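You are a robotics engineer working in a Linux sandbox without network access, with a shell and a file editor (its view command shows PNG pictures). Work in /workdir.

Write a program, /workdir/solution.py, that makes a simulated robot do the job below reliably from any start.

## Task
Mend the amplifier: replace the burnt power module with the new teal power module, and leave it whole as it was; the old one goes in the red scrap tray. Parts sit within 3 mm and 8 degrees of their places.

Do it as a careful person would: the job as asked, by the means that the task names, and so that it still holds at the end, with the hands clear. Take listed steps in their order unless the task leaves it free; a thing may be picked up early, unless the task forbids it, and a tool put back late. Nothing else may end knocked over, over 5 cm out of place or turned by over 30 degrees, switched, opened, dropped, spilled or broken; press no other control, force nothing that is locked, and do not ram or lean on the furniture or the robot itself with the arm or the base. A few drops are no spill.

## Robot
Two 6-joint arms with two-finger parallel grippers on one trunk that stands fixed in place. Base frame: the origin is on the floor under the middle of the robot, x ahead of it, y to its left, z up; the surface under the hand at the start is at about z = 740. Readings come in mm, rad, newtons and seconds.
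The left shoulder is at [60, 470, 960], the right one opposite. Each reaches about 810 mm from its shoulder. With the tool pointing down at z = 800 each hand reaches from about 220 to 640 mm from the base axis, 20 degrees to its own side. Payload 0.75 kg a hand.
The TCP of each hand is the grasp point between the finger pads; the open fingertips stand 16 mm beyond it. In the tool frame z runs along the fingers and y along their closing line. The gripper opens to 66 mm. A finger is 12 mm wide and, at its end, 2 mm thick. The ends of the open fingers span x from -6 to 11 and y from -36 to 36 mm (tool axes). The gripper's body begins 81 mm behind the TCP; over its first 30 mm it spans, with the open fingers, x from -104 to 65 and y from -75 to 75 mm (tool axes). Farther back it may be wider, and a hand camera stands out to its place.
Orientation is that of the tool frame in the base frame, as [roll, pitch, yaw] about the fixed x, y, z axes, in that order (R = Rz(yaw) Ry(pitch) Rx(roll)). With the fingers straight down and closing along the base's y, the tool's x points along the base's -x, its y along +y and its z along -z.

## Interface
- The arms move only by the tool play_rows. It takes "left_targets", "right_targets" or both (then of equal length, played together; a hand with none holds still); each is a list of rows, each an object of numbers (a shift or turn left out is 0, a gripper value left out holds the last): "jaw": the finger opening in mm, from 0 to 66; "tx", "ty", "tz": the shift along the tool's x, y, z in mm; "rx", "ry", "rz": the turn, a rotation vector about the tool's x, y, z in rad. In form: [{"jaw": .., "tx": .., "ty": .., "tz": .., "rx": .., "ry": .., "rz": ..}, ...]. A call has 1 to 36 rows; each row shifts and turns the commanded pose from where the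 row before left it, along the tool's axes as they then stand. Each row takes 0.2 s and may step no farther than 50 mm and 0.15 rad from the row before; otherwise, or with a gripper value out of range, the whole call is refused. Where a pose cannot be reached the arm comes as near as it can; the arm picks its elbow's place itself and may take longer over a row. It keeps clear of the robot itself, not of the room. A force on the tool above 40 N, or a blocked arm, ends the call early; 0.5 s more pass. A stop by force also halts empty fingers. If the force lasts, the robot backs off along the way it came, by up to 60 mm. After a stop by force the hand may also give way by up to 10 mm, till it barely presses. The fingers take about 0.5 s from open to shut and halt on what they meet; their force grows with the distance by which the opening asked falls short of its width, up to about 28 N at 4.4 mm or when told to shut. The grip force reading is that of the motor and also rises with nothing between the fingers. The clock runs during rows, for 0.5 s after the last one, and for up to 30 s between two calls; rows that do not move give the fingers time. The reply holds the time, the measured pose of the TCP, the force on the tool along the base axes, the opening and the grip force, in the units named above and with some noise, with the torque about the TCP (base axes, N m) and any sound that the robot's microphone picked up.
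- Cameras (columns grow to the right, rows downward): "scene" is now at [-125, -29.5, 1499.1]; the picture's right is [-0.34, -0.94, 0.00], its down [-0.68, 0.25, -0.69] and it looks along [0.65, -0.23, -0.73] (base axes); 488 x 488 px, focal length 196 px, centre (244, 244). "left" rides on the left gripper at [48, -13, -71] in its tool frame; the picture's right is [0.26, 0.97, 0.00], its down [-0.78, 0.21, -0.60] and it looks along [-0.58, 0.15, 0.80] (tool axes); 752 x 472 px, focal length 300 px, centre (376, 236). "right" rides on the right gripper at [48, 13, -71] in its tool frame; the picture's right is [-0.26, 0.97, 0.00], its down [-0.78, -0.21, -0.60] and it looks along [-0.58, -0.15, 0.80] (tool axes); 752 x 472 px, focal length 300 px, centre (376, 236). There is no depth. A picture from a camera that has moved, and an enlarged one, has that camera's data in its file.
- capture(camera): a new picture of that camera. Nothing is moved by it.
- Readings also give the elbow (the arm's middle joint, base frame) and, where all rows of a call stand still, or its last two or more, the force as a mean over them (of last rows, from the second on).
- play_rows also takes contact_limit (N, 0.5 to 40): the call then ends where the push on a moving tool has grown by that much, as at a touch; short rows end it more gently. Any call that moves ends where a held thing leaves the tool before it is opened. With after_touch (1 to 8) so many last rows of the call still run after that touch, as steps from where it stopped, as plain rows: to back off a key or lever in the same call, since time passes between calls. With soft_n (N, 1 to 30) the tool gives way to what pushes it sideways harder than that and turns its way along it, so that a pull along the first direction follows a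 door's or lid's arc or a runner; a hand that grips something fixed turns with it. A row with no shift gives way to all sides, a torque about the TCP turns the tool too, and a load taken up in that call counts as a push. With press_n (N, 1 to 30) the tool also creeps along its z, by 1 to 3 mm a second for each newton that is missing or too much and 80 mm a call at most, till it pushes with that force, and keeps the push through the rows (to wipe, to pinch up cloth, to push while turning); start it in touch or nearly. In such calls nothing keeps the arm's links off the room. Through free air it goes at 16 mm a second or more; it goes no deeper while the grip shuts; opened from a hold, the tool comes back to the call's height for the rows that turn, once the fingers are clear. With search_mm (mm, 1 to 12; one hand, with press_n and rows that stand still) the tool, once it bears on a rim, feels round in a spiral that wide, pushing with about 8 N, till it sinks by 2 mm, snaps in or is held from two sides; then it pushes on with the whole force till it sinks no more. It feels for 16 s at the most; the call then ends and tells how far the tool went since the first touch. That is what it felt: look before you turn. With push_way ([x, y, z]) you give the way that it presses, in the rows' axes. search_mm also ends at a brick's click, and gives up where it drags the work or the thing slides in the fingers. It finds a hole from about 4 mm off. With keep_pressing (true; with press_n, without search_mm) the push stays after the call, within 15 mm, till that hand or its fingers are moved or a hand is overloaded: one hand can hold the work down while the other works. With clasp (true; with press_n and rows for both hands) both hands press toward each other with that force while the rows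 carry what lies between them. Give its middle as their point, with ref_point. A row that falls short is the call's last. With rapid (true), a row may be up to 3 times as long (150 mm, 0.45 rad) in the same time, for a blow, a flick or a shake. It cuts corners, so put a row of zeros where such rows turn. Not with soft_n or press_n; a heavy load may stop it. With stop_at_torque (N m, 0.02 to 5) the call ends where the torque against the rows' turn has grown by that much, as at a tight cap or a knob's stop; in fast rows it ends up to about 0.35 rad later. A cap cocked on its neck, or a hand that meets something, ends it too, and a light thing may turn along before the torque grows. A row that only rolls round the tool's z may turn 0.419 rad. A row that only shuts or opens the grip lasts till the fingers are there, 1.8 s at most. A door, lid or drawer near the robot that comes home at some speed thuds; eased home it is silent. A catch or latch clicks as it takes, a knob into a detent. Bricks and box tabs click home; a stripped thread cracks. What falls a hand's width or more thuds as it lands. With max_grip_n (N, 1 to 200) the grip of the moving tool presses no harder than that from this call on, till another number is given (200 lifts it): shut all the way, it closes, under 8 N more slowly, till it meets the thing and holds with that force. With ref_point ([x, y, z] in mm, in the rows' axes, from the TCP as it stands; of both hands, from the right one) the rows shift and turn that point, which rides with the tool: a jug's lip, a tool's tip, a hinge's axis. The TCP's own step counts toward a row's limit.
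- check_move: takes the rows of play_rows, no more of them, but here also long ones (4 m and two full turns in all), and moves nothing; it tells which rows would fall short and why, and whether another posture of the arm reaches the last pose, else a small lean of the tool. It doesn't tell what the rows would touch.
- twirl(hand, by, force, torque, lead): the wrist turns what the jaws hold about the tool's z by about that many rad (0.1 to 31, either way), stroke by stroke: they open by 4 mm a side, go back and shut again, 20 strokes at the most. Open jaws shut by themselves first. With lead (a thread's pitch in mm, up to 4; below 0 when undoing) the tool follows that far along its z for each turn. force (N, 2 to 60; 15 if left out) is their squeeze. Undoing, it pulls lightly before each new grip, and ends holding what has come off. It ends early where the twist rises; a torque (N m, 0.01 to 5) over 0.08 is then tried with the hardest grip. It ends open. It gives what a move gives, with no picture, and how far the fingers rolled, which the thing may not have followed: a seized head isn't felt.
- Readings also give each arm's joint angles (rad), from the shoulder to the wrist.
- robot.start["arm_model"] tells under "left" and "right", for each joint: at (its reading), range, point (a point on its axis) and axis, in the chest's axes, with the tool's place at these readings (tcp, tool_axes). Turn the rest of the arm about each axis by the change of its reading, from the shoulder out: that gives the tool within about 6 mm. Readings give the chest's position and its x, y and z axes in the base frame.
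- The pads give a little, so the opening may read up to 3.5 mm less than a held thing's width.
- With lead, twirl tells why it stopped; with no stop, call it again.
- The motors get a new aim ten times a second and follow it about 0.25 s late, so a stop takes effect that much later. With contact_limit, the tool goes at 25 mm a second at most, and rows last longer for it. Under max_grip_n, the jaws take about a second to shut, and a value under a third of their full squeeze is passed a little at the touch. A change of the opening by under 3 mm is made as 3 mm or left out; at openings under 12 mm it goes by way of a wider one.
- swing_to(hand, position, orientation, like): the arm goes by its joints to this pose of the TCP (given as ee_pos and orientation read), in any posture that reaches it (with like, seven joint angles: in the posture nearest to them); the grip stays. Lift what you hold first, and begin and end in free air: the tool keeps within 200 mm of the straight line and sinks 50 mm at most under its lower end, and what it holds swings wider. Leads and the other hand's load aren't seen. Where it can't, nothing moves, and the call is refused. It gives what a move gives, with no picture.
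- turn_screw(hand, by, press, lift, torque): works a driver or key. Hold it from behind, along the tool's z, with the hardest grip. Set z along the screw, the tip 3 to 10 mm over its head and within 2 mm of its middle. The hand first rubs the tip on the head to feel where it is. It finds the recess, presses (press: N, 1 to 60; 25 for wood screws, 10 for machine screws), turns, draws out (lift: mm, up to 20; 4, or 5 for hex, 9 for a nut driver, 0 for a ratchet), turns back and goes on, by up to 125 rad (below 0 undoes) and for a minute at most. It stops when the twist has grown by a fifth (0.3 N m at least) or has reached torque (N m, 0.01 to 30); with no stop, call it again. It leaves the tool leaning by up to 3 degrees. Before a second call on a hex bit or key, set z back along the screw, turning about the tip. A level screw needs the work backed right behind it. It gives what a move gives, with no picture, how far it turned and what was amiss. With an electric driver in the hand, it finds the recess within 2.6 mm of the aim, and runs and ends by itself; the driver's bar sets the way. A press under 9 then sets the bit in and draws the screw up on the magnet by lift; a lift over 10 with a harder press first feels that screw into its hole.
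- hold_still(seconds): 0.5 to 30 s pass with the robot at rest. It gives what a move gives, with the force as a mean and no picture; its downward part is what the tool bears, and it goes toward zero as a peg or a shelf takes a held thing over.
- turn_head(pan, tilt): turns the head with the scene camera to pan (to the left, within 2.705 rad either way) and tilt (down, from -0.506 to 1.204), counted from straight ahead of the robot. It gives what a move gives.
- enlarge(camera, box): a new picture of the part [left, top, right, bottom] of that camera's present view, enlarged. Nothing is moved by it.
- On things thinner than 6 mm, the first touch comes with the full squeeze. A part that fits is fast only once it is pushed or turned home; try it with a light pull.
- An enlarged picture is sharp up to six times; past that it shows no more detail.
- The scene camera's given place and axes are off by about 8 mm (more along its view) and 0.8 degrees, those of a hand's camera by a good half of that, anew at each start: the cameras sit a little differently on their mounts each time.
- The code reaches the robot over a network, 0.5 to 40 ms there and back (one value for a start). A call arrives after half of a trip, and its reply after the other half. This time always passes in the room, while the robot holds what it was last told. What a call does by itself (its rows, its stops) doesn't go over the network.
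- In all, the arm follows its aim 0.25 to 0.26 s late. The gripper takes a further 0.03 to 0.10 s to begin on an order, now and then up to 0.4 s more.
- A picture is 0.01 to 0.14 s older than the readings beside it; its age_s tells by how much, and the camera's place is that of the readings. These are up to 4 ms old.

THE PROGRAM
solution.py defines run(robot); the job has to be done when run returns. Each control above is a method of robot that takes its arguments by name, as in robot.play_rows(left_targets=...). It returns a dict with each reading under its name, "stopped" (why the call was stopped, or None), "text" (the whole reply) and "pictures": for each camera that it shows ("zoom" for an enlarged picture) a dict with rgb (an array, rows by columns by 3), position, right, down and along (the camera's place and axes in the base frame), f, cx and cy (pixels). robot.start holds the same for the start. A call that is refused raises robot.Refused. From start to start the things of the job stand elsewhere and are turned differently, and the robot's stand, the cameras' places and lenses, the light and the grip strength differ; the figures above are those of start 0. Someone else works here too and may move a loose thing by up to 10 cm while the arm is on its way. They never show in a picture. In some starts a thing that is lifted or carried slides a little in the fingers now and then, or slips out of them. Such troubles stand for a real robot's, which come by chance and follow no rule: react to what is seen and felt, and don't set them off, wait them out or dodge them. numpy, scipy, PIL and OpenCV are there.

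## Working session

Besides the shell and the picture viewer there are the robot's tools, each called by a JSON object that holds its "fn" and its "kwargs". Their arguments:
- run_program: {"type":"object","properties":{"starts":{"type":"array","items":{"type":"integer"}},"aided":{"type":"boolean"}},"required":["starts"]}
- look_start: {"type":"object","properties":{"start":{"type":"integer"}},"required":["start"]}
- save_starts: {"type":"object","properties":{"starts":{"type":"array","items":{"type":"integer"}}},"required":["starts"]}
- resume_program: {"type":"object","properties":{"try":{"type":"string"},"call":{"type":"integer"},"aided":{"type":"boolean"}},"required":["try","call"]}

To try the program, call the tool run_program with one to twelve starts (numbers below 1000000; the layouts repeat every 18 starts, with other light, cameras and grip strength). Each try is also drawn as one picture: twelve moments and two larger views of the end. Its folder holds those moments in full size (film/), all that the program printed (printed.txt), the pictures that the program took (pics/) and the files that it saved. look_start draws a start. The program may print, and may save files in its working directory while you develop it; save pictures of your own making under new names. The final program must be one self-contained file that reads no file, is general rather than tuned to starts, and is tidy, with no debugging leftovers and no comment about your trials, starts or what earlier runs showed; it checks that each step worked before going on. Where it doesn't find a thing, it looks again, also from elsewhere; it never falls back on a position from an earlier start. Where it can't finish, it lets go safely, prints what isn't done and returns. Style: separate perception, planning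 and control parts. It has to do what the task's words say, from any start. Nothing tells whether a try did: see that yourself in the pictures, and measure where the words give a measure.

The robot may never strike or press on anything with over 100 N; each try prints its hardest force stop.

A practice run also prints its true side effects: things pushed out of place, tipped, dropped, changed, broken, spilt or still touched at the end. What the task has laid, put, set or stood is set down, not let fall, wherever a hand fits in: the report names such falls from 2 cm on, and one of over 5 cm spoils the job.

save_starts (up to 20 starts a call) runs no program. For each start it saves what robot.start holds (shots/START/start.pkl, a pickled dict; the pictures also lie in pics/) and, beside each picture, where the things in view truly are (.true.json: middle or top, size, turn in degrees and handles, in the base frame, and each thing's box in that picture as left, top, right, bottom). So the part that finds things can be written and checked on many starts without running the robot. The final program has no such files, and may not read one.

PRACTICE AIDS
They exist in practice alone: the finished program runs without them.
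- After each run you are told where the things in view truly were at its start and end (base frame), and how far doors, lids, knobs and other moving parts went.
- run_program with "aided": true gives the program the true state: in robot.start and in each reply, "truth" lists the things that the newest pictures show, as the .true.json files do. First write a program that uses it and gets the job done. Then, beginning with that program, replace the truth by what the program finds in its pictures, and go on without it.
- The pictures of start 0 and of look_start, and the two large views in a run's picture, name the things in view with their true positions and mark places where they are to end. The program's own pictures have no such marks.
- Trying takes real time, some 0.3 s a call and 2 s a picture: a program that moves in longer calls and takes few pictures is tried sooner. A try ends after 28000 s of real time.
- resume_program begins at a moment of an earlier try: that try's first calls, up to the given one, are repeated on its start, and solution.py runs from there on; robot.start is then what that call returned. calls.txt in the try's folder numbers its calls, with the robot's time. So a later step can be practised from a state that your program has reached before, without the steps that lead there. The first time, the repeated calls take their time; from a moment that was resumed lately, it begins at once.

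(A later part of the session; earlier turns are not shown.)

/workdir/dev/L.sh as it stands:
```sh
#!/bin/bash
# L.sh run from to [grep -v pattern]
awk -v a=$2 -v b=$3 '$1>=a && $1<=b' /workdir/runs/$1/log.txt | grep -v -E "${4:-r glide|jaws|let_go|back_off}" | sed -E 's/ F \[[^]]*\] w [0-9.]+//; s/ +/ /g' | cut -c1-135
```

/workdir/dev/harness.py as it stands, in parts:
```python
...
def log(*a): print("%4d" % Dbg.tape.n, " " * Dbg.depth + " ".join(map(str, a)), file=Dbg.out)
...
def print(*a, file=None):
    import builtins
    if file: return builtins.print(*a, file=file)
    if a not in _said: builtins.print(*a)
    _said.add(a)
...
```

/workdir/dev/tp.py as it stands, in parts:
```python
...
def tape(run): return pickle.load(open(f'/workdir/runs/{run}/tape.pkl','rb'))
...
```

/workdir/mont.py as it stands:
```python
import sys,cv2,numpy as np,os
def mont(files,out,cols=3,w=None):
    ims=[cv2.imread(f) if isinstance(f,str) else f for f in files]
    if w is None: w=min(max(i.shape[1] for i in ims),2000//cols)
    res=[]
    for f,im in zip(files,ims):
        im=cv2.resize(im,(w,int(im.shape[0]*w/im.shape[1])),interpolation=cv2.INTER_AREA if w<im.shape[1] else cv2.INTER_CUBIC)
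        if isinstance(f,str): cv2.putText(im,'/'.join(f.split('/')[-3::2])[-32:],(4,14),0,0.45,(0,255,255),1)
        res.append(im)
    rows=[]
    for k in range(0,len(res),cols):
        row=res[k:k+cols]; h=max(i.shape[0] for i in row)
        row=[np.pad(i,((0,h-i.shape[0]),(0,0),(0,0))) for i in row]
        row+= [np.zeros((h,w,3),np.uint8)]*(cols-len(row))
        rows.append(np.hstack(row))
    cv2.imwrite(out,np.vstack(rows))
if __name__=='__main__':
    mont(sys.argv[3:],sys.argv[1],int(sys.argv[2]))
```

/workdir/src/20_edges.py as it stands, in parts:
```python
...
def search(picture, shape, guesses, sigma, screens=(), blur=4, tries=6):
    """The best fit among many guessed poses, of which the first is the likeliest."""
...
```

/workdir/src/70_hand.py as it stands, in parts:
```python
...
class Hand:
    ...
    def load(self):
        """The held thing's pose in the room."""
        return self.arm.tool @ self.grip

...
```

{"fn": "run_program", "kwargs": {"starts": [92,93,94,95,96,97,98,99,100,101,102,103], "aided": true}}

```text
start 92: the program ran to its end; ended at 319 s after 269 calls; force stops 0; side effects: none; picture: runs/032_start92/film.png
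truly, at the start (base frame, mm): teal power module middle [420.0, -188.0, 750.0], turned -107.0 degrees; amplifier lid middle [405.0, -30.0, 810.0], turned -90.0 degrees; red scrap tray top [475.0, -300.0, 744.0], turned -90.0 degrees; amplifier middle [399.0, -30.0, 770.0], turned -90.0 degrees; leaflet middle [655.0, -100.0, 873.0], turned -91.0 degrees; module carrier middle [335.0, -245.0, 746.0], turned -90.0 degrees; red scrap tray middle [475.0, -300.0, 753.0], turned -90.0 degrees
truly, at the end (base frame, mm): heat sink middle [407.0, -58.0, 782.0], turned -89.0 degrees; amplifier lid middle [406.0, -30.0, 810.0], turned -89.0 degrees; burnt power module middle [481.0, -294.0, 754.0], turned 90.0 degrees; red scrap tray top [475.0, -300.0, 744.0], turned -90.0 degrees; module carrier middle [335.0, -245.0, 746.0], turned -90.0 degrees; red scrap tray middle [475.0, -300.0, 753.0], turned -90.0 degrees; amplifier middle [400.0, -30.0, 770.0], turned -89.0 degrees
The amplifier is mended.

start 93: the program ran to its end; ended at 333 s after 288 calls; force stops 0; side effects: none; picture: runs/032_start93/film.png
truly, at the start (base frame, mm): teal power module middle [419.0, -162.0, 750.0], turned -146.0 degrees; amplifier lid middle [455.0, -30.0, 810.0], turned -90.0 degrees; red scrap tray top [525.0, -300.0, 744.0], turned -90.0 degrees; amplifier middle [449.0, -30.0, 770.0], turned -90.0 degrees; module carrier middle [385.0, -245.0, 746.0], turned -90.0 degrees; red scrap tray middle [525.0, -300.0, 753.0], turned -90.0 degrees; leaflet middle [750.0, -113.0, 873.0], turned -75.0 degrees
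truly, at the end (base frame, mm): heat sink middle [457.0, -57.0, 782.0], turned -89.0 degrees; amplifier lid middle [456.0, -29.0, 810.0], turned -89.0 degrees; burnt power module middle [526.0, -296.0, 754.0], turned 90.0 degrees; red scrap tray top [525.0, -300.0, 744.0], turned -90.0 degrees; module carrier middle [385.0, -245.0, 746.0], turned -90.0 degrees; red scrap tray middle [525.0, -300.0, 753.0], turned -90.0 degrees; amplifier middle [450.0, -29.0, 770.0], turned -89.0 degrees
The amplifier is mended.

start 94: the program ran to its end; ended at 329 s after 280 calls; force stops 0; side effects: none; picture: runs/032_start94/film.png
truly, at the start (base frame, mm): teal power module middle [288.0, -157.0, 750.0], turned 135.0 degrees; amplifier lid middle [405.0, -30.0, 810.0], turned -90.0 degrees; red scrap tray top [475.0, -300.0, 744.0], turned -90.0 degrees; module carrier middle [335.0, -245.0, 746.0], turned -90.0 degrees; red scrap tray middle [475.0, -300.0, 753.0], turned -90.0 degrees; amplifier middle [399.0, -30.0, 770.0], turned -90.0 degrees
truly, at the end (base frame, mm): teal power module middle [405.0, -59.0, 762.0], turned -91.0 degrees; heat sink middle [404.0, -59.0, 782.0], turned -90.0 degrees; amplifier lid middle [405.0, -31.0, 810.0], turned -90.0 degrees; burnt power module middle [477.0, -294.0, 754.0], turned 90.0 degrees; red scrap tray top [476.0, -300.0, 744.0], turned -90.0 degrees; module carrier middle [335.0, -245.0, 746.0], turned -90.0 degrees; red scrap tray middle [476.0, -300.0, 753.0], turned -90.0 degrees; amplifier middle [399.0, -31.0, 770.0], turned -90.0 degrees
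The amplifier is mended.

start 95: the program ran to its end; ended at 322 s after 283 calls; force stops 0; side effects: none; picture: runs/032_start95/film.png
truly, at the start (base frame, mm): teal power module middle [283.0, -154.0, 750.0], turned 26.0 degrees; amplifier lid middle [405.0, -30.0, 810.0], turned -90.0 degrees; red scrap tray top [475.0, -300.0, 744.0], turned -90.0 degrees; amplifier middle [399.0, -30.0, 770.0], turned -90.0 degrees; red scrap tray middle [475.0, -300.0, 753.0], turned -90.0 degrees; module carrier middle [335.0, -245.0, 746.0], turned -90.0 degrees; leaflet middle [703.0, -77.0, 873.0], turned -79.0 degrees
truly, at the end (base frame, mm): heat sink middle [408.0, -57.0, 782.0], turned -89.0 degrees; amplifier lid middle [408.0, -29.0, 810.0], turned -89.0 degrees; burnt power module middle [477.0, -296.0, 754.0], turned 90.0 degrees; red scrap tray top [475.0, -300.0, 744.0], turned -90.0 degrees; module carrier middle [335.0, -245.0, 746.0], turned -90.0 degrees; red scrap tray middle [475.0, -300.0, 753.0], turned -90.0 degrees; amplifier middle [402.0, -29.0, 770.0], turned -89.0 degrees
The amplifier is mended.

start 96: the program ran to its end; ended at 353 s after 325 calls; force stops 0; side effects: none; picture: runs/032_start96/film.png
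truly, at the start (base frame, mm): teal power module middle [428.0, -198.0, 750.0], turned -10.0 degrees; amplifier lid middle [405.0, -30.0, 810.0], turned -90.0 degrees; red scrap tray top [475.0, -300.0, 744.0], turned -90.0 degrees; amplifier middle [399.0, -30.0, 770.0], turned -90.0 degrees; red scrap tray middle [475.0, -300.0, 753.0], turned -90.0 degrees; module carrier middle [335.0, -245.0, 746.0], turned -90.0 degrees; leaflet middle [721.0, -83.0, 873.0], turned -105.0 degrees
truly, at the end (base frame, mm): heat sink middle [404.0, -58.0, 782.0], turned -90.0 degrees; amplifier lid middle [405.0, -30.0, 810.0], turned -90.0 degrees; burnt power module middle [475.0, -296.0, 754.0], turned 91.0 degrees; red scrap tray top [476.0, -300.0, 744.0], turned -90.0 degrees; module carrier middle [335.0, -245.0, 746.0], turned -90.0 degrees; red scrap tray middle [476.0, -300.0, 753.0], turned -90.0 degrees; amplifier middle [399.0, -30.0, 770.0], turned -90.0 degrees
The amplifier is mended.

start 97: the program ran to its end; ended at 379 s after 321 calls; force stops 0; side effects: none; picture: runs/032_start97/film.png
truly, at the start (base frame, mm): teal power module middle [340.0, -178.0, 750.0], turned 98.0 degrees; amplifier lid middle [405.0, -30.0, 810.0], turned -90.0 degrees; red scrap tray top [475.0, -300.0, 744.0], turned -90.0 degrees; amplifier middle [399.0, -30.0, 770.0], turned -90.0 degrees; red scrap tray middle [475.0, -300.0, 753.0], turned -90.0 degrees; module carrier middle [290.0, -208.0, 746.0], turned -101.0 degrees; leaflet middle [646.0, -5.0, 873.0], turned -87.0 degrees
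truly, at the end (base frame, mm): teal power module middle [407.0, -58.0, 762.0], turned 91.0 degrees; heat sink middle [407.0, -58.0, 782.0], turned -89.0 degrees; amplifier lid middle [406.0, -30.0, 810.0], turned -89.0 degrees; burnt power module middle [476.0, -296.0, 754.0], turned 90.0 degrees; red scrap tray top [475.0, -300.0, 744.0], turned -90.0 degrees; red scrap tray middle [475.0, -300.0, 753.0], turned -90.0 degrees; module carrier middle [290.0, -208.0, 746.0], turned -101.0 degrees; amplifier middle [400.0, -30.0, 770.0], turned -89.0 degrees
fit the new module: the new module is no longer seen where it was
The amplifier is mended.

start 98: the program ran to its end; ended at 342 s after 294 calls; force stops 0; side effects: none; picture: runs/032_start98/film.png
truly, at the start (base frame, mm): teal power module middle [338.0, -309.0, 750.0], turned 79.0 degrees; amplifier lid middle [405.0, -30.0, 810.0], turned -90.0 degrees; red scrap tray top [475.0, -300.0, 744.0], turned -90.0 degrees; amplifier middle [399.0, -30.0, 770.0], turned -90.0 degrees; red scrap tray middle [475.0, -300.0, 753.0], turned -90.0 degrees; module carrier middle [335.0, -245.0, 746.0], turned -90.0 degrees; leaflet middle [627.0, 79.0, 873.0], turned -77.0 degrees
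truly, at the end (base frame, mm): teal power module middle [406.0, -58.0, 762.0], turned 91.0 degrees; heat sink middle [406.0, -58.0, 782.0], turned -89.0 degrees; amplifier lid middle [406.0, -30.0, 810.0], turned -89.0 degrees; burnt power module middle [477.0, -295.0, 754.0], turned 90.0 degrees; red scrap tray top [475.0, -300.0, 744.0], turned -90.0 degrees; module carrier middle [335.0, -245.0, 746.0], turned -90.0 degrees; red scrap tray middle [475.0, -300.0, 753.0], turned -90.0 degrees; amplifier middle [400.0, -30.0, 770.0], turned -89.0 degrees
The amplifier is mended.

start 99: the program ran to its end; ended at 354 s after 297 calls; force stops 0; side effects: none; picture: runs/032_start99/film.png
truly, at the start (base frame, mm): teal power module middle [314.0, -347.0, 750.0], turned 61.0 degrees; amplifier lid middle [355.0, -30.0, 810.0], turned -90.0 degrees; red scrap tray top [425.0, -300.0, 744.0], turned -90.0 degrees; amplifier middle [349.0, -30.0, 770.0], turned -90.0 degrees; leaflet middle [611.0, 26.0, 873.0], turned -106.0 degrees; red scrap tray middle [425.0, -300.0, 753.0], turned -90.0 degrees; module carrier middle [285.0, -245.0, 746.0], turned -90.0 degrees
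truly, at the end (base frame, mm): teal power module middle [356.0, -58.0, 762.0], turned 90.0 degrees; heat sink middle [356.0, -58.0, 782.0], turned -89.0 degrees; amplifier lid middle [356.0, -30.0, 810.0], turned -90.0 degrees; burnt power module middle [421.0, -294.0, 754.0], turned -90.0 degrees; red scrap tray top [424.0, -299.0, 744.0], turned -90.0 degrees; red scrap tray middle [424.0, -299.0, 753.0], turned -90.0 degrees; module carrier middle [285.0, -245.0, 746.0], turned -90.0 degrees; amplifier middle [350.0, -30.0, 770.0], turned -90.0 degrees
put the burnt module in the scrap tray: stopped in row 2 (right hand): the held thing left the tool; the commanded pose is now the measured one
put the burnt module in the scrap tray: stopped in row 1 (right hand): the held thing left the tool; the commanded pose is now the measured one
The amplifier is mended.

start 100: the program ran to its end; ended at 362 s after 319 calls; force stops 0; side effects: none; picture: runs/032_start100/film.png
truly, at the start (base frame, mm): teal power module middle [529.0, -176.0, 750.0], turned -93.0 degrees; amplifier lid middle [455.0, -30.0, 810.0], turned -90.0 degrees; red scrap tray top [525.0, -300.0, 744.0], turned -90.0 degrees; amplifier middle [449.0, -30.0, 770.0], turned -90.0 degrees; red scrap tray middle [525.0, -300.0, 753.0], turned -90.0 degrees; module carrier middle [385.0, -245.0, 746.0], turned -90.0 degrees
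truly, at the end (base frame, mm): heat sink middle [455.0, -59.0, 782.0], turned -90.0 degrees; amplifier lid middle [455.0, -31.0, 810.0], turned -90.0 degrees; burnt power module middle [528.0, -292.0, 754.0], turned 90.0 degrees; red scrap tray top [525.0, -300.0, 744.0], turned -90.0 degrees; module carrier middle [385.0, -245.0, 746.0], turned -90.0 degrees; red scrap tray middle [525.0, -300.0, 753.0], turned -90.0 degrees; amplifier middle [449.0, -31.0, 770.0], turned -90.0 degrees
take off the lid: stopped in row 6 (right hand): the held thing left the tool; the commanded pose is now the measured one
The amplifier is mended.

start 101: the program ran to its end; ended at 330 s after 286 calls; force stops 0; side effects: none; picture: runs/032_start101/film.png
truly, at the start (base frame, mm): teal power module middle [281.0, -169.0, 750.0], turned 140.0 degrees; amplifier lid middle [355.0, -30.0, 810.0], turned -90.0 degrees; red scrap tray top [425.0, -300.0, 744.0], turned -90.0 degrees; amplifier middle [349.0, -30.0, 770.0], turned -90.0 degrees; red scrap tray middle [425.0, -300.0, 753.0], turned -90.0 degrees; module carrier middle [285.0, -245.0, 746.0], turned -90.0 degrees; leaflet middle [674.0, -9.0, 873.0], turned -93.0 degrees
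truly, at the end (base frame, mm): teal power module middle [356.0, -58.0, 762.0], turned 91.0 degrees; heat sink middle [356.0, -58.0, 782.0], turned -89.0 degrees; amplifier lid middle [356.0, -30.0, 810.0], turned -89.0 degrees; burnt power module middle [426.0, -296.0, 754.0], turned 90.0 degrees; red scrap tray top [425.0, -300.0, 744.0], turned -90.0 degrees; red scrap tray middle [425.0, -300.0, 753.0], turned -90.0 degrees; module carrier middle [285.0, -245.0, 746.0], turned -90.0 degrees; amplifier middle [350.0, -30.0, 770.0], turned -89.0 degrees
The amplifier is mended.

start 102: the program ran to its end; ended at 386 s after 340 calls; force stops 0; side effects: none; picture: runs/032_start102/film.png
truly, at the start (base frame, mm): teal power module middle [289.0, -129.0, 750.0], turned 25.0 degrees; amplifier lid middle [405.0, -30.0, 810.0], turned -90.0 degrees; red scrap tray top [475.0, -300.0, 744.0], turned -90.0 degrees; amplifier middle [399.0, -30.0, 770.0], turned -90.0 degrees; module carrier middle [335.0, -245.0, 746.0], turned -90.0 degrees; red scrap tray middle [475.0, -300.0, 753.0], turned -90.0 degrees; leaflet middle [651.0, -81.0, 873.0], turned -93.0 degrees
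truly, at the end (base frame, mm): teal power module middle [406.0, -58.0, 762.0], turned 91.0 degrees; heat sink middle [406.0, -57.0, 782.0], turned -89.0 degrees; amplifier lid middle [406.0, -29.0, 810.0], turned -89.0 degrees; burnt power module middle [477.0, -293.0, 754.0], turned 90.0 degrees; red scrap tray top [475.0, -300.0, 744.0], turned -90.0 degrees; module carrier middle [335.0, -245.0, 746.0], turned -90.0 degrees; red scrap tray middle [475.0, -300.0, 753.0], turned -90.0 degrees; amplifier middle [400.0, -29.0, 770.0], turned -89.0 degrees
fit the new module: the new module is no longer seen where it was
The amplifier is mended.

start 103: the program ran to its end; ended at 332 s after 281 calls; force stops 0; side effects: none; picture: runs/032_start103/film.png
truly, at the start (base frame, mm): teal power module middle [397.0, -172.0, 752.0], turned 54.0 degrees; amplifier lid middle [455.0, -30.0, 810.0], turned -90.0 degrees; red scrap tray top [525.0, -300.0, 744.0], turned -90.0 degrees; amplifier middle [449.0, -30.0, 770.0], turned -90.0 degrees; module carrier middle [362.0, -219.0, 746.0], turned -88.0 degrees; red scrap tray middle [525.0, -300.0, 753.0], turned -90.0 degrees
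truly, at the end (base frame, mm): teal power module middle [458.0, -59.0, 762.0], turned 92.0 degrees; heat sink middle [458.0, -59.0, 782.0], turned -88.0 degrees; amplifier lid middle [457.0, -31.0, 810.0], turned -88.0 degrees; burnt power module middle [528.0, -295.0, 754.0], turned 90.0 degrees; red scrap tray top [525.0, -300.0, 744.0], turned -90.0 degrees; module carrier middle [360.0, -222.0, 746.0], turned -88.0 degrees; red scrap tray middle [525.0, -300.0, 753.0], turned -90.0 degrees; amplifier middle [451.0, -31.0, 770.0], turned -88.0 degrees
The amplifier is mended.
```

```bash
cd /workdir && grep -n '!!' runs/032_*/log.txt | cut -c1-170; n=$(grep '!!' runs/032_start99/log.txt | head -1 | awk '{print $1}'); dev/L.sh 032_start99 $((n-14)) $((n+50)) | cut -c1-200
```

```text
runs/032_start100/log.txt:43:  36     !! glide Trouble('stopped in row 6 (right hand): the held thing left the tool; the commanded pose is now the measured one')
runs/032_start102/log.txt:213: 158     !! confirm Trouble('the new module is no longer seen where it was')
runs/032_start97/log.txt:215: 159     !! confirm Trouble('the new module is no longer seen where it was')
runs/032_start99/log.txt:162: 122     !! lean Trouble('stopped in row 2 (right hand): the held thing left the tool; the commanded pose is now the measured one')
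runs/032_start99/log.txt:165: 123    !! end_brace Trouble('stopped in row 1 (right hand): the held thing left the tool; the commanded pose is now the measured one')
 108 l glide [362.1 28.3 805.5 y-88.8 t41.7] miss 0.1 -0.3 -0.8 -0.3 -0.3 -0.1
 109 l lean -2 [362.4 27.8 800.4 y-88.8 t41.8] miss -0.2 0.3 -0.7 -0.2 -0.0 -0.2
 110 l lean -6 [363.0 26.6 800.2 y-89.0 t42.2] miss -0.8 1.4 -0.5 0.2 0.1 -0.1
 111 l lean -12 [363.2 26.4 800.1 y-88.9 t42.2] miss -1.0 1.7 -0.4 0.2 0.1 -0.2
 112 l lean -18 [363.3 26.3 799.9 y-89.2 t42.3] miss -1.1 1.8 -0.2 0.3 0.4 -0.0
 112 unplug 48
 113 r lean 3 [345.1 -60.4 774.8 y-89.2 t15.0] miss -0.3 0.1 -0.1 -0.0 -0.1 -0.2
 114 r lean 6 [345.2 -60.4 775.2 y-89.1 t15.0] miss -0.4 0.1 -0.5 -0.0 -0.1 -0.3
 115 r lean 9 [344.9 -60.3 775.1 y-89.4 t14.9] miss -0.1 -0.0 -0.5 -0.0 -0.0 -0.1
 116 r lean 12 [344.9 -60.3 775.4 y-89.1 t14.9] miss -0.1 -0.1 -0.8 0.0 0.1 -0.3
 117 r lean 15 [345.2 -60.0 776.1 y-89.2 t15.0] miss -0.4 -0.3 -1.5 -0.1 0.1 -0.2
 118 r lean 18 [345.3 -60.0 776.4 y-89.2 t14.9] miss -0.5 -0.3 -1.8 -0.0 0.1 -0.2
 119 r lean 21 [344.9 -60.1 776.4 y-89.2 t14.9] miss -0.1 -0.2 -1.8 -0.0 -0.1 -0.2
 120 r lean 24 [345.1 -60.1 776.9 y-89.4 t15.1] miss -0.3 -0.2 -2.3 -0.1 -0.0 -0.1
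 121 r lean 27 [345.7 -60.1 777.4 y-89.4 t15.1] miss -0.9 -0.2 -2.8 -0.1 0.1 -0.0
 122 !! lean Trouble('stopped in row 2 (right hand): the held thing left the tool; the commanded pose is now the measured one')
 122 recover
 122 end_brace
 123 !! end_brace Trouble('stopped in row 1 (right hand): the held thing left the tool; the commanded pose is now the measured one')
 123 recover
 123 end_brace
 125 l glide [363.3 92.7 892.5 y-89.3 t43.8] miss -2.3 5.4 -12.7 1.7 1.4 -0.3
 126 l glide [281.4 302.9 998.3 y0.4 t0.6] miss -1.4 -2.9 1.7 -0.3 0.6 -0.4
 130 scrap
 130 observe burnt module
 132 spot burnt module [383.2 -49.7 767.6 y4.0 t1.9] (0.92, 93) 3 true(395 -51 760 y3 t180)
 132 end_brace
 132 look_round burnt module
 132 pick burnt module
 132 grasp[0.4 0.0 3.4 y0.0 t15.0] w44 o52 False
 132 close_on burnt module grasp[0.4 0.0 3.4 y0.0 t15.0] w44 o52 False
 135 spot burnt module [383.3 -48.0 765.9 y3.5 t0.8] (0.91, 108) 1 true(395 -51 760 y3 t180)
 136 r settle [374.4 -49.1 802.7 y3.8 t15.2] miss 0.3 0.7 0.5 -0.1 0.2 -0.3 True
 138 r settle [384.2 -47.7 769.5 y3.4 t14.9] miss -0.5 -0.2 -0.2 -0.2 -0.1 0.1 True
 139 spot burnt module [382.5 -48.0 765.4 y3.4 t1.8] (0.92, 108) 1 true(395 -51 760 y3 t180)
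 142 r settle [383.3 -48.3 768.4 y3.4 t14.8] miss -0.4 0.4 0.5 0.3 -0.2 0.0 True
 143 lift T[382.7 -47.9 768.0 y3.5 t14.7]
 145 grip 1.8 0.1 -0.6 0.2 -0.3 0.1 load [382.7 -50.0 834.2 y3.5 t1.2] true(394 -53 830 y3 t179)
 145 observe scrap tray
 147 spot scrap tray [415.0 -292.7 762.4 y0.5 t0.2] (1.0, 71) 1 true(425 -300 753 y0 t0)
 149 grip 1.5 0.1 -0.7 0.2 1.3 0.2 load [415.1 -292.6 806.8 y0.4 t1.6] true(424 -295 803 y0 t180)
 150 spot scrap tray [420.3 -298.9 763.7 y0.3 t0.3] (1.0, 38) 1 true(425 -300 753 y0 t0)
 150 lower_onto [415.0 -292.7 760.7 y0.5 t0.0]
 151 r settle [412.7 -291.6 785.8 y0.5 t16.1] miss 1.0 -1.3 -1.0 -0.4 -0.2 -0.3 True
 153 r lean -2 [412.5 -293.0 763.2 y0.3 t16.2] miss 1.2 0.2 1.6 0.1 -0.1 0.1 pop
 154 r lean -5 [412.3 -293.0 762.5 y0.3 t16.1] miss 1.4 0.1 2.3 0.1 -0.2 0.1 pop
 155 r lean -8 [411.4 -292.6 762.1 y0.2 t15.8] miss 2.3 -0.3 2.7 0.0 -0.5 0.2 pop
 158 scrap
 158 observe burnt module
 160 spot burnt module [412.4 -291.7 759.0 y0.1 t1.4] (0.79, 108) 11 true(421 -294 754 y0 t180)
 160 end_brace
 160 look_round burnt module
 161 spot scrap tray [414.3 -297.9 765.7 y0.4 t0.2] (1.0, 64) 1 true(424 -299 753 y0 t0)
 162 spot carrier None (0, 0) 1 true(285 -245 746 y0 t0)
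 162 persist fit the new module
 162 fit new module
 162 gauge_case new module
 162 observe amplifier
 164 spot amplifier [344.6 -26.7 800.1 y0.9 t0.1] (0.98, 221) 1 true(350 -30 770 y1 t0)
 164 observe new module
 166 spot new module [305.1 -344.7 761.6 y-28.7 t0.2] (1.0, 131) 1 true(314 -347 750 y-29 t0)
 166 look_round new module
 167 spot scrap tray [420.2 -290.6 760.7 y0.2 t1.1] (1.0, 75) 1 true(424 -299 753 y0 t0)
 168 spot carrier [275.7 -242.4 752.5 y0.3 t0.2] (1.0, 44) 1 true(285 -245 746 y0 t0)
 168 pick new module
 168 grasp[0.0 2.8 3.0 y90.0 t0.0] w32 o46 True
 168 close_on new module grasp[0.0 2.8 3.0 y90.0 t0.0] w32 o46 True
 171 spot new module [305.6 -344.1 760.7 y-28.8 t0.7] (1.0, 131) 1 true(314 -347 750 y-29 t0)
 171 r settle [308.3 -341.8 799.8 y61.5 t0.0] miss -1.4 0.1 -1.0 -0.0 0.0 -0.4 True
```

```bash
cd /workdir && grep "spot burnt" runs/032_start98/log.txt | cut -c1-150;  grep "spot burnt" runs/032_start99/log.txt | head -4| cut -c1-150; sed -n '118,126p' runs/032_start99/calls.txt | cut -c1-250; cat dev/tp.py; PYTHONPATH=$PYTHONPATH:dev:. python3 dev/tp.py 032_start99 2 102 132 135 160 ; python3 - <<'E'
import pickle
t=pickle.load(open('/workdir/runs/032_start99/tape.pkl','rb'))
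for n in (121,122,123,124): print(n,t[n][0],t[n][2]['text'][:700],'\n')
E
```

```text
 106    spot burnt module [396.3 -50.7 773.2 y1.2 t0.3] (1.0, 108) 1 true(405 -58 762 y0 t0)
 109     spot burnt module [397.5 -51.1 773.3 y1.1 t0.6] (1.0, 108) 1 true(405 -58 762 y0 t0)
 115     spot burnt module [397.4 -51.3 772.9 y1.1 t0.6] (1.0, 108) 1 true(405 -58 762 y0 t0)
 154    spot burnt module [473.3 -286.2 766.5 y-179.4 t0.9] (1.0, 108) 1 true(477 -295 754 y0 t0)
  95    spot burnt module [344.4 -55.0 773.6 y0.4 t0.2] (1.0, 108) 1 true(355 -58 762 y0 t0)
  98     spot burnt module [344.4 -55.9 772.8 y0.4 t0.6] (1.0, 108) 1 true(355 -58 762 y0 t0)
 104     spot burnt module [344.5 -55.8 772.6 y0.5 t0.5] (1.0, 108) 1 true(355 -58 762 y0 t0)
 132    spot burnt module [383.2 -49.7 767.6 y4.0 t1.9] (0.92, 93) 3 true(395 -51 760 y3 t180)
118 147.0 s play_rows
119 148.0 s play_rows
120 148.9 s play_rows
121 149.8 s play_rows
122 151.6 s play_rows
123 152.9 s play_rows
124 153.7 s play_rows
125 156.0 s play_rows
126 159.8 s play_rows
import pickle,cv2,numpy as np
from mont import mont
def tape(run): return pickle.load(open(f'/workdir/runs/{run}/tape.pkl','rb'))
def pic(t,n):
    v=list(t[n][2]['pictures'].values())[0]; im=cv2.imdecode(v['png'],1)[:,:,::-1].copy(); cv2.putText(im,str(n),(5,22),0,.8,(0,255,255),2); return im
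def pics(t): return [n for n,r in enumerate(t) if n and r[2].get('pictures')]
def scenes(t): return [n for n in pics(t) if t[n][1]['camera']=='scene']
if __name__=='__main__':
    import sys; t=tape(sys.argv[1]); mont([pic(t,int(n)) for n in sys.argv[3:]],'/workdir/tmp/m.png',int(sys.argv[2]),min(752,1500//int(sys.argv[2])))
121 play_rows time: 149.8
left_ee_pos: [366.1, 24.1, 803.9]
left_orientation: [-3.079, 0.759, 1.714]
left_contact_force: [1.0, 1.7, 20.8]
left_wrist_torque: [-0.07, 0.14, -0.13]
left_gripper_width: 0.0
left_grasp_force: 24.6
left_joint angles: [0.801, 0.628, 0.0, 1.761, 1.319, 0.489, -1.787]
left_elbow: [215.9, 309.1, 1167.9]
right_ee_pos: [353.4, -57.0, 778.4]
right_orientation: [3.092, -0.281, 1.609]
right_contact_force: [1.8, -0.9, -21.4]
right_wrist_torque: [-0.41, 0.29, 0.08]
right_gripper_width: 30.8
right_grasp_force: 33.5
right_joint angles: [0.895, 0.648, 0.0, 1.623, 0.246, 0.639, 2.253]
right_elbow: [203.0, -291.9, 1163.1]
right joints allow a turn about the tool's z of: [0.698, -5.236]
chest po 

122 play_rows time: 151.6
left_ee_pos: [366.1, 24.1, 804.2]
left_orientation: [-3.074, 0.759, 1.721]
left_contact_force: [-1.6, 2.0, 1.9]
left_wrist_torque: [0.01, -0.2, 0.26]
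left_gripper_width: 0.0
left_grasp_force: 24.7
left_joint angles: [0.801, 0.628, 0.0, 1.761, 1.318, 0.489, -1.78]
left_elbow: [215.9, 309.1, 1167.9]
right_ee_pos: [364.4, -40.6, 813.5]
right_orientation: [3.032, -0.353, 1.625]
right_contact_force: [2.3, 1.3, 1.2]
right_wrist_torque: [-0.13, 0.22, 0.03]
right_gripper_width: 0.0
right_grasp_force: 26.4
right_joint angles: [0.899, 0.592, 0.0, 1.606, 0.255, 0.62, 2.25]
right_elbow: [195.1, -300.0, 1175.9]
right joints allow a turn about the tool's z of: [0.698, -5.236]
chest position: [ 

123 play_rows time: 152.9
left_ee_pos: [368.9, 20.9, 816.0]
left_orientation: [-3.086, 0.78, 1.715]
left_contact_force: [-2.7, 2.4, -0.2]
left_wrist_torque: [0.07, -0.1, 0.16]
left_gripper_width: 0.0
left_grasp_force: 24.2
left_joint angles: [0.801, 0.609, 0.0, 1.758, 1.328, 0.489, -1.784]
left_elbow: [213.9, 312.0, 1172.1]
right_ee_pos: [364.3, -40.6, 813.5]
right_orientation: [3.032, -0.353, 1.625]
right_contact_force: [1.3, 0.9, 0.4]
right_wrist_torque: [-0.13, 0.22, 0.05]
right_gripper_width: 0.0
right_grasp_force: 26.0
right_joint angles: [0.899, 0.592, 0.0, 1.606, 0.255, 0.62, 2.25]
right_elbow: [195.1, -300.0, 1175.9]
left joints allow a turn about the tool's z of: [1.222, -4.887]
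chest position: [ 

124 play_rows time: 153.7
left_ee_pos: [369.9, 19.3, 817.4]
left_orientation: [-3.089, 0.787, 1.714]
left_contact_force: [-0.9, 1.0, -4.6]
left_wrist_torque: [0.09, -0.16, 0.09]
left_gripper_width: 0.0
left_grasp_force: 24.0
left_joint angles: [0.801, 0.609, 0.0, 1.754, 1.337, 0.489, -1.792]
left_elbow: [213.1, 311.8, 1172.1]
right_ee_pos: [364.3, -40.6, 813.5]
right_orientation: [3.032, -0.353, 1.625]
right_contact_force: [1.5, 1.4, 0.1]
right_wrist_torque: [-0.13, 0.18, 0.05]
right_gripper_width: 0.0
right_grasp_force: 25.7
right_joint angles: [0.899, 0.592, 0.0, 1.606, 0.255, 0.62, 2.25]
right_elbow: [195.1, -300.0, 1175.9]
left joints allow a turn about the tool's z of: [1.222, -4.887]
chest position: 
Traceback (most recent call last):
  File "/workdir/dev/tp.py", line 9, in <module>
    import sys; t=tape(sys.argv[1]); mont([pic(t,int(n)) for n in sys.argv[3:]],'/workdir/tmp/m.png',int(sys.argv[2]),min(752,1500//int(sys.argv[2])))
                                           ~~~^^^^^^^^^^
  File "/workdir/dev/tp.py", line 5, in pic
    v=list(t[n][2]['pictures'].values())[0]; im=cv2.imdecode(v['png'],1)[:,:,::-1].copy(); cv2.putText(im,str(n),(5,22),0,.8,(0,255,255),2); return im
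      ~~~~~~~~~~~~~~~~~~~~~~~~~~~~~~~~~~^^^
IndexError: list index out of range
```

View /workdir/tmp/m.png

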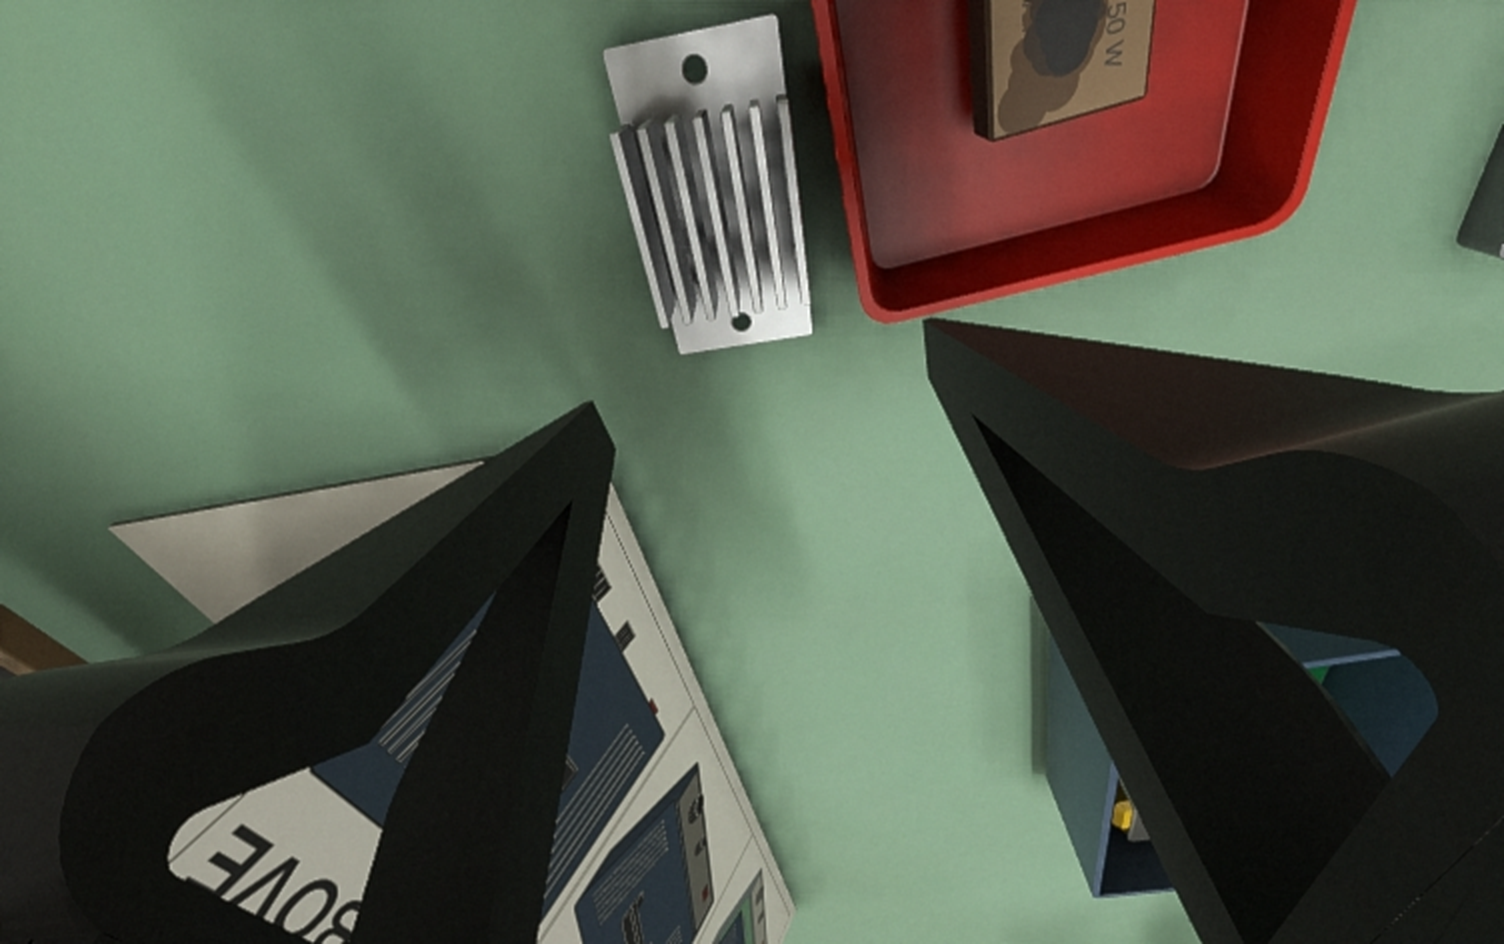

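```bash
cd /workdir && PYTHONPATH=$PYTHONPATH:dev:. python3 dev/tp.py 032_start99 2 104 132 135 160 ; python3 - <<'E'
import pickle
t=pickle.load(open('/workdir/runs/032_start99/tape.pkl','rb'))
for n in (121,122,123,124): print(n,t[n][2].get('heard'),t[n][2]['stopped'],t[n][1])
E
```

```text
121 None None {'right_targets': [{'tx': 2.762154998181529, 'ty': 1.566782842445491, 'tz': -2.9807051765299093, 'rx': -0.0056215681590476565, 'ry': 0.007461398285089915, 'rz': -0.0004664859771462249}, {}]}
122 pop stopped in row 2 (right hand): the held thing left the tool; the commanded pose is now the measured one {'right_targets': [{'tx': 2.7743941014387588, 'ty': 1.5840722158115454, 'tz': -2.9989886646978903, 'rx': -0.005684818512161222, 'ry': 0.007459473535793488, 'rz': -0.0005335575614377076}, {}]}
123 None stopped in row 1 (right hand): the held thing left the tool; the commanded pose is now the measured one {'left_targets': [{'tx': -33.312638811984925, 'ty': 7.062382461304026, 'tz': -17.853542194976853, 'rx': -0.029871510859046834, 'ry': -0.06625393071207064, 'rz': 0.02127448300949734}]}
124 None None {'left_targets': [{'tx': -15.570950550259226, 'ty': 2.721014650148504, 'tz': -7.2343552038122425, 'rx': -0.014547056350435792, 'ry': -0.026987248956705748, 'rz': 0.015396742646247224}]}
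```

View /workdir/tmp/m.png

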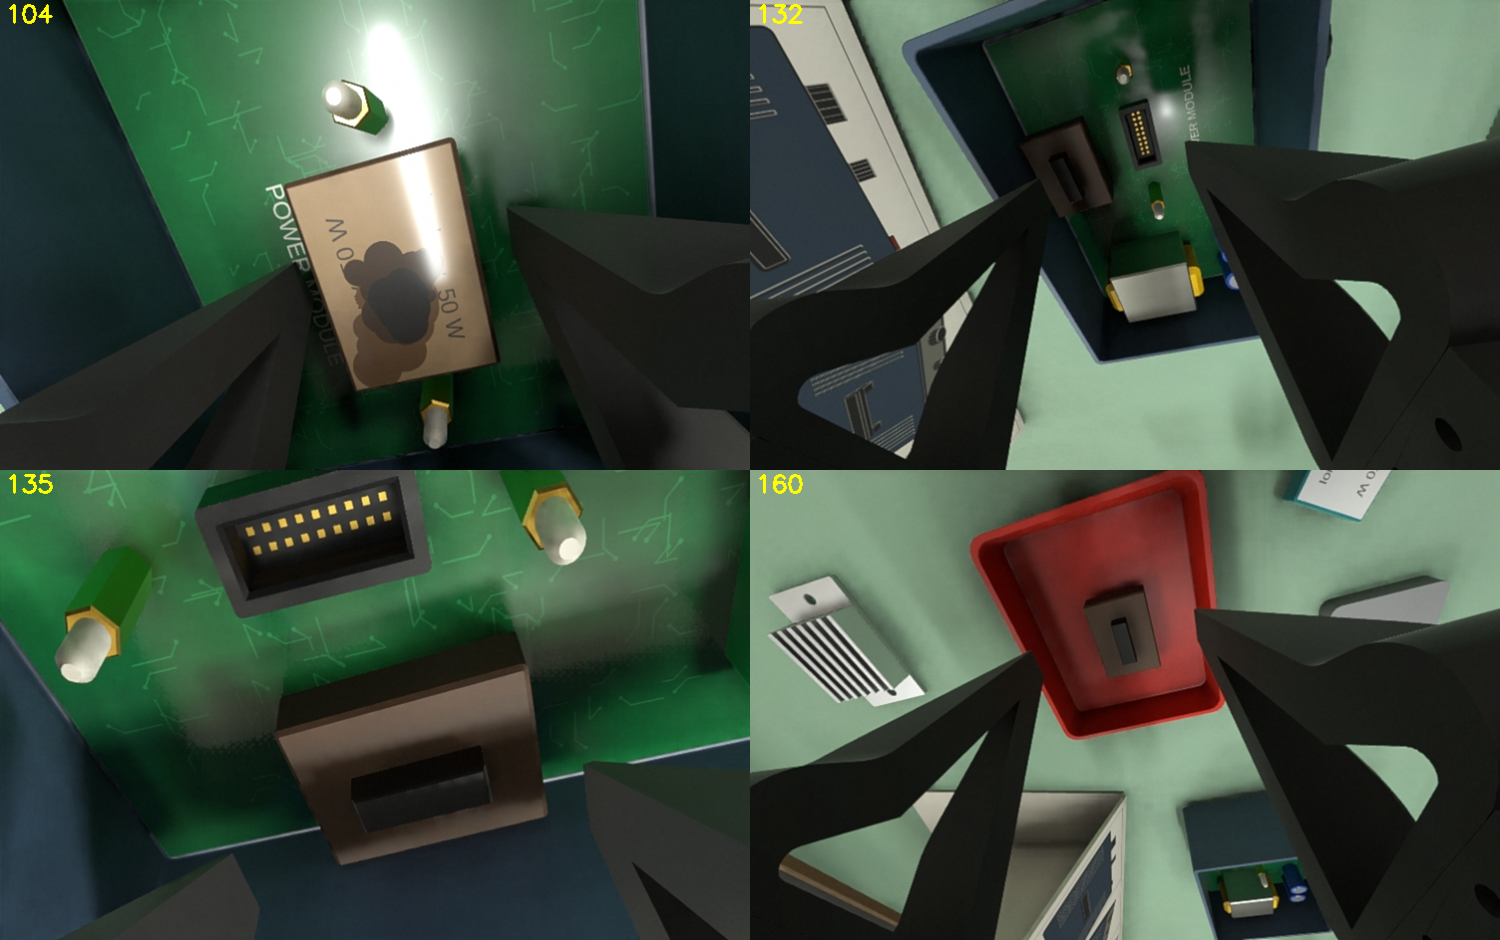

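```bash
cd /workdir && cat > dev/t49.py <<'E'
import glob,re,sys,pickle,numpy as np
for f in sorted(sum((glob.glob(f'runs/{a}*/log.txt') for a in sys.argv[1:]),[])):
    L=open(f).read().split('\n')
    for i,l in enumerate(L):
        if 'unplug 48' in l:
            rows=[]
            for k in L[i+1:]:
                m=re.search(r'r lean (-?\d+) \[(\S+) (\S+) (\S+) .* miss \S+ \S+ (\S+) .*F \[(.*)\] w (\S+)',k)
                if not m: break
                rows.append((int(m[1]),-float(m[5]),int(m[6].split()[2]),float(m[7])))
            g=next((re.search(r'grip (.*) load',k)[1] for k in L[i:i+40] if ' grip ' in k),None)
            print(f[5:17],'last %s pre-rise %.1f Fz %d w %.1f jump %.0f'%(rows[-1][0],rows[-2][1],rows[-2][2],rows[-2][3],rows[-1][1]),'| grip',g)
E
python3 dev/t49.py 029 030 032
```

```text
029_start68/ last 36 pre-rise 4.5 Fz -20 w 30.7 jump 48 | grip 0.1 -0.1 -0.1 -0.7 1.2 -0.0
029_start69/ last 30 pre-rise 4.3 Fz -15 w 30.8 jump 42 | grip 0.1 -0.3 0.6 0.4 0.8 -0.0
029_start70/ last 42 pre-rise 5.3 Fz -18 w 30.7 jump 25 | grip 0.1 -0.2 1.3 -0.2 1.0 -0.1
029_start71/ last 30 pre-rise 3.5 Fz -17 w 30.7 jump 45 | grip 0.1 -0.4 0.7 -0.3 1.1 0.1
029_start72/ last 36 pre-rise 5.1 Fz -17 w 30.8 jump 51 | grip 0.1 0.1 0.6 -0.4 1.3 0.1
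029_start73/ last 18 pre-rise 4.1 Fz -12 w 30.8 jump 26 | grip 0.0 -0.3 0.0 0.0 0.9 -0.2
029_start74/ last 30 pre-rise 3.8 Fz -17 w 30.8 jump 17 | grip 0.0 -0.4 1.2 -0.4 1.0 -0.1
029_start75/ last 18 pre-rise 2.2 Fz -16 w 30.8 jump 27 | grip 0.1 -0.0 -0.5 0.2 1.3 -0.1
029_start76/ last 21 pre-rise 2.5 Fz -17 w 30.7 jump 28 | grip 0.0 0.2 -0.6 -0.1 1.0 -0.1
029_start77/ last 24 pre-rise 5.3 Fz -16 w 30.9 jump 37 | grip 0.1 0.1 -2.6 0.1 1.3 0.0
029_start78/ last 39 pre-rise 5.1 Fz -18 w 30.8 jump 54 | grip 0.1 0.1 1.1 -0.7 1.6 -0.0
029_start79/ last 36 pre-rise 4.4 Fz -20 w 30.8 jump 50 | grip 0.1 0.1 0.6 -1.0 1.5 0.2
030_start80/ last 36 pre-rise 4.3 Fz -20 w 30.8 jump 48 | grip 0.1 -0.4 0.2 -1.3 1.7 -0.1
030_start81/ last 39 pre-rise 5.4 Fz -18 w 30.9 jump 6 | grip 0.2 -0.4 -0.4 -5.5 1.4 -0.0
030_start82/ last 30 pre-rise 4.5 Fz -13 w 30.9 jump 41 | grip 0.0 -0.1 0.4 -0.1 0.6 -0.1
030_start83/ last 42 pre-rise 5.4 Fz -19 w 31.0 jump 51 | grip 0.1 -0.6 -0.1 -0.9 1.3 0.1
030_start84/ last 21 pre-rise 3.7 Fz -12 w 30.9 jump 25 | grip 0.0 -0.3 -0.0 0.1 0.7 -0.2
030_start85/ last 27 pre-rise 3.7 Fz -17 w 30.8 jump 45 | grip 0.0 -0.1 0.6 0.4 1.0 -0.1
030_start86/ last 33 pre-rise 4.3 Fz -17 w 30.8 jump 46 | grip 0.1 -0.6 -0.3 0.0 0.6 -0.0
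030_start87/ last 18 pre-rise 4.2 Fz -11 w 30.8 jump 10 | grip 0.1 -0.1 0.5 0.3 0.7 -0.1
030_start88/ last 30 pre-rise 5.1 Fz -15 w 30.7 jump 34 | grip 0.1 0.6 0.6 -0.1 0.9 0.2
030_start89/ last 24 pre-rise 4.3 Fz -15 w 30.8 jump 37 | grip 0.1 -0.0 0.4 0.0 0.7 -0.1
030_start90/ last 36 pre-rise 4.9 Fz -18 w 31.0 jump 51 | grip 0.1 0.1 1.4 -0.8 0.6 0.1
030_start91/ last 30 pre-rise 4.1 Fz -14 w 30.7 jump 42 | grip 0.1 -0.3 -0.2 0.0 1.4 -0.1
032_start100 last 30 pre-rise 4.7 Fz -15 w 30.8 jump 45 | grip 0.0 0.2 -0.5 0.1 0.7 -0.4
032_start101 last 33 pre-rise 4.8 Fz -16 w 30.8 jump 12 | grip 0.0 -0.1 1.0 -0.3 0.5 0.2
032_start102 last 36 pre-rise 4.6 Fz -20 w 30.8 jump 48 | grip 0.1 -0.2 -0.5 -1.1 1.3 0.1
032_start103 last 36 pre-rise 3.8 Fz -21 w 30.9 jump 51 | grip 0.1 -0.1 -0.6 -0.7 1.3 -0.0
032_start92/ last 27 pre-rise 4.2 Fz -17 w 30.8 jump 39 | grip 0.1 0.2 -0.1 -0.2 1.3 0.1
032_start93/ last 27 pre-rise 3.9 Fz -18 w 30.7 jump 23 | grip 0.1 -0.5 0.4 -0.2 0.8 0.1
032_start94/ last 18 pre-rise 2.7 Fz -14 w 30.8 jump 6 | grip 0.1 -0.3 -0.7 -0.7 1.1 -0.2
032_start95/ last 36 pre-rise 4.7 Fz -19 w 30.9 jump 45 | grip 0.1 0.0 0.4 -0.3 1.1 -0.1
032_start96/ last 24 pre-rise 2.6 Fz -18 w 30.9 jump 28 | grip 0.1 0.4 0.3 -0.5 1.4 -0.1
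032_start97/ last 33 pre-rise 4.0 Fz -20 w 31.0 jump 44 | grip 0.0 -0.3 -0.2 -0.0 1.2 -0.1
032_start98/ last 33 pre-rise 4.9 Fz -16 w 31.0 jump 43 | grip 0.1 0.3 0.6 -0.5 1.4 0.1
032_start99/ last 27 pre-rise 2.3 Fz -21 w 30.8 jump 3 | grip None
```

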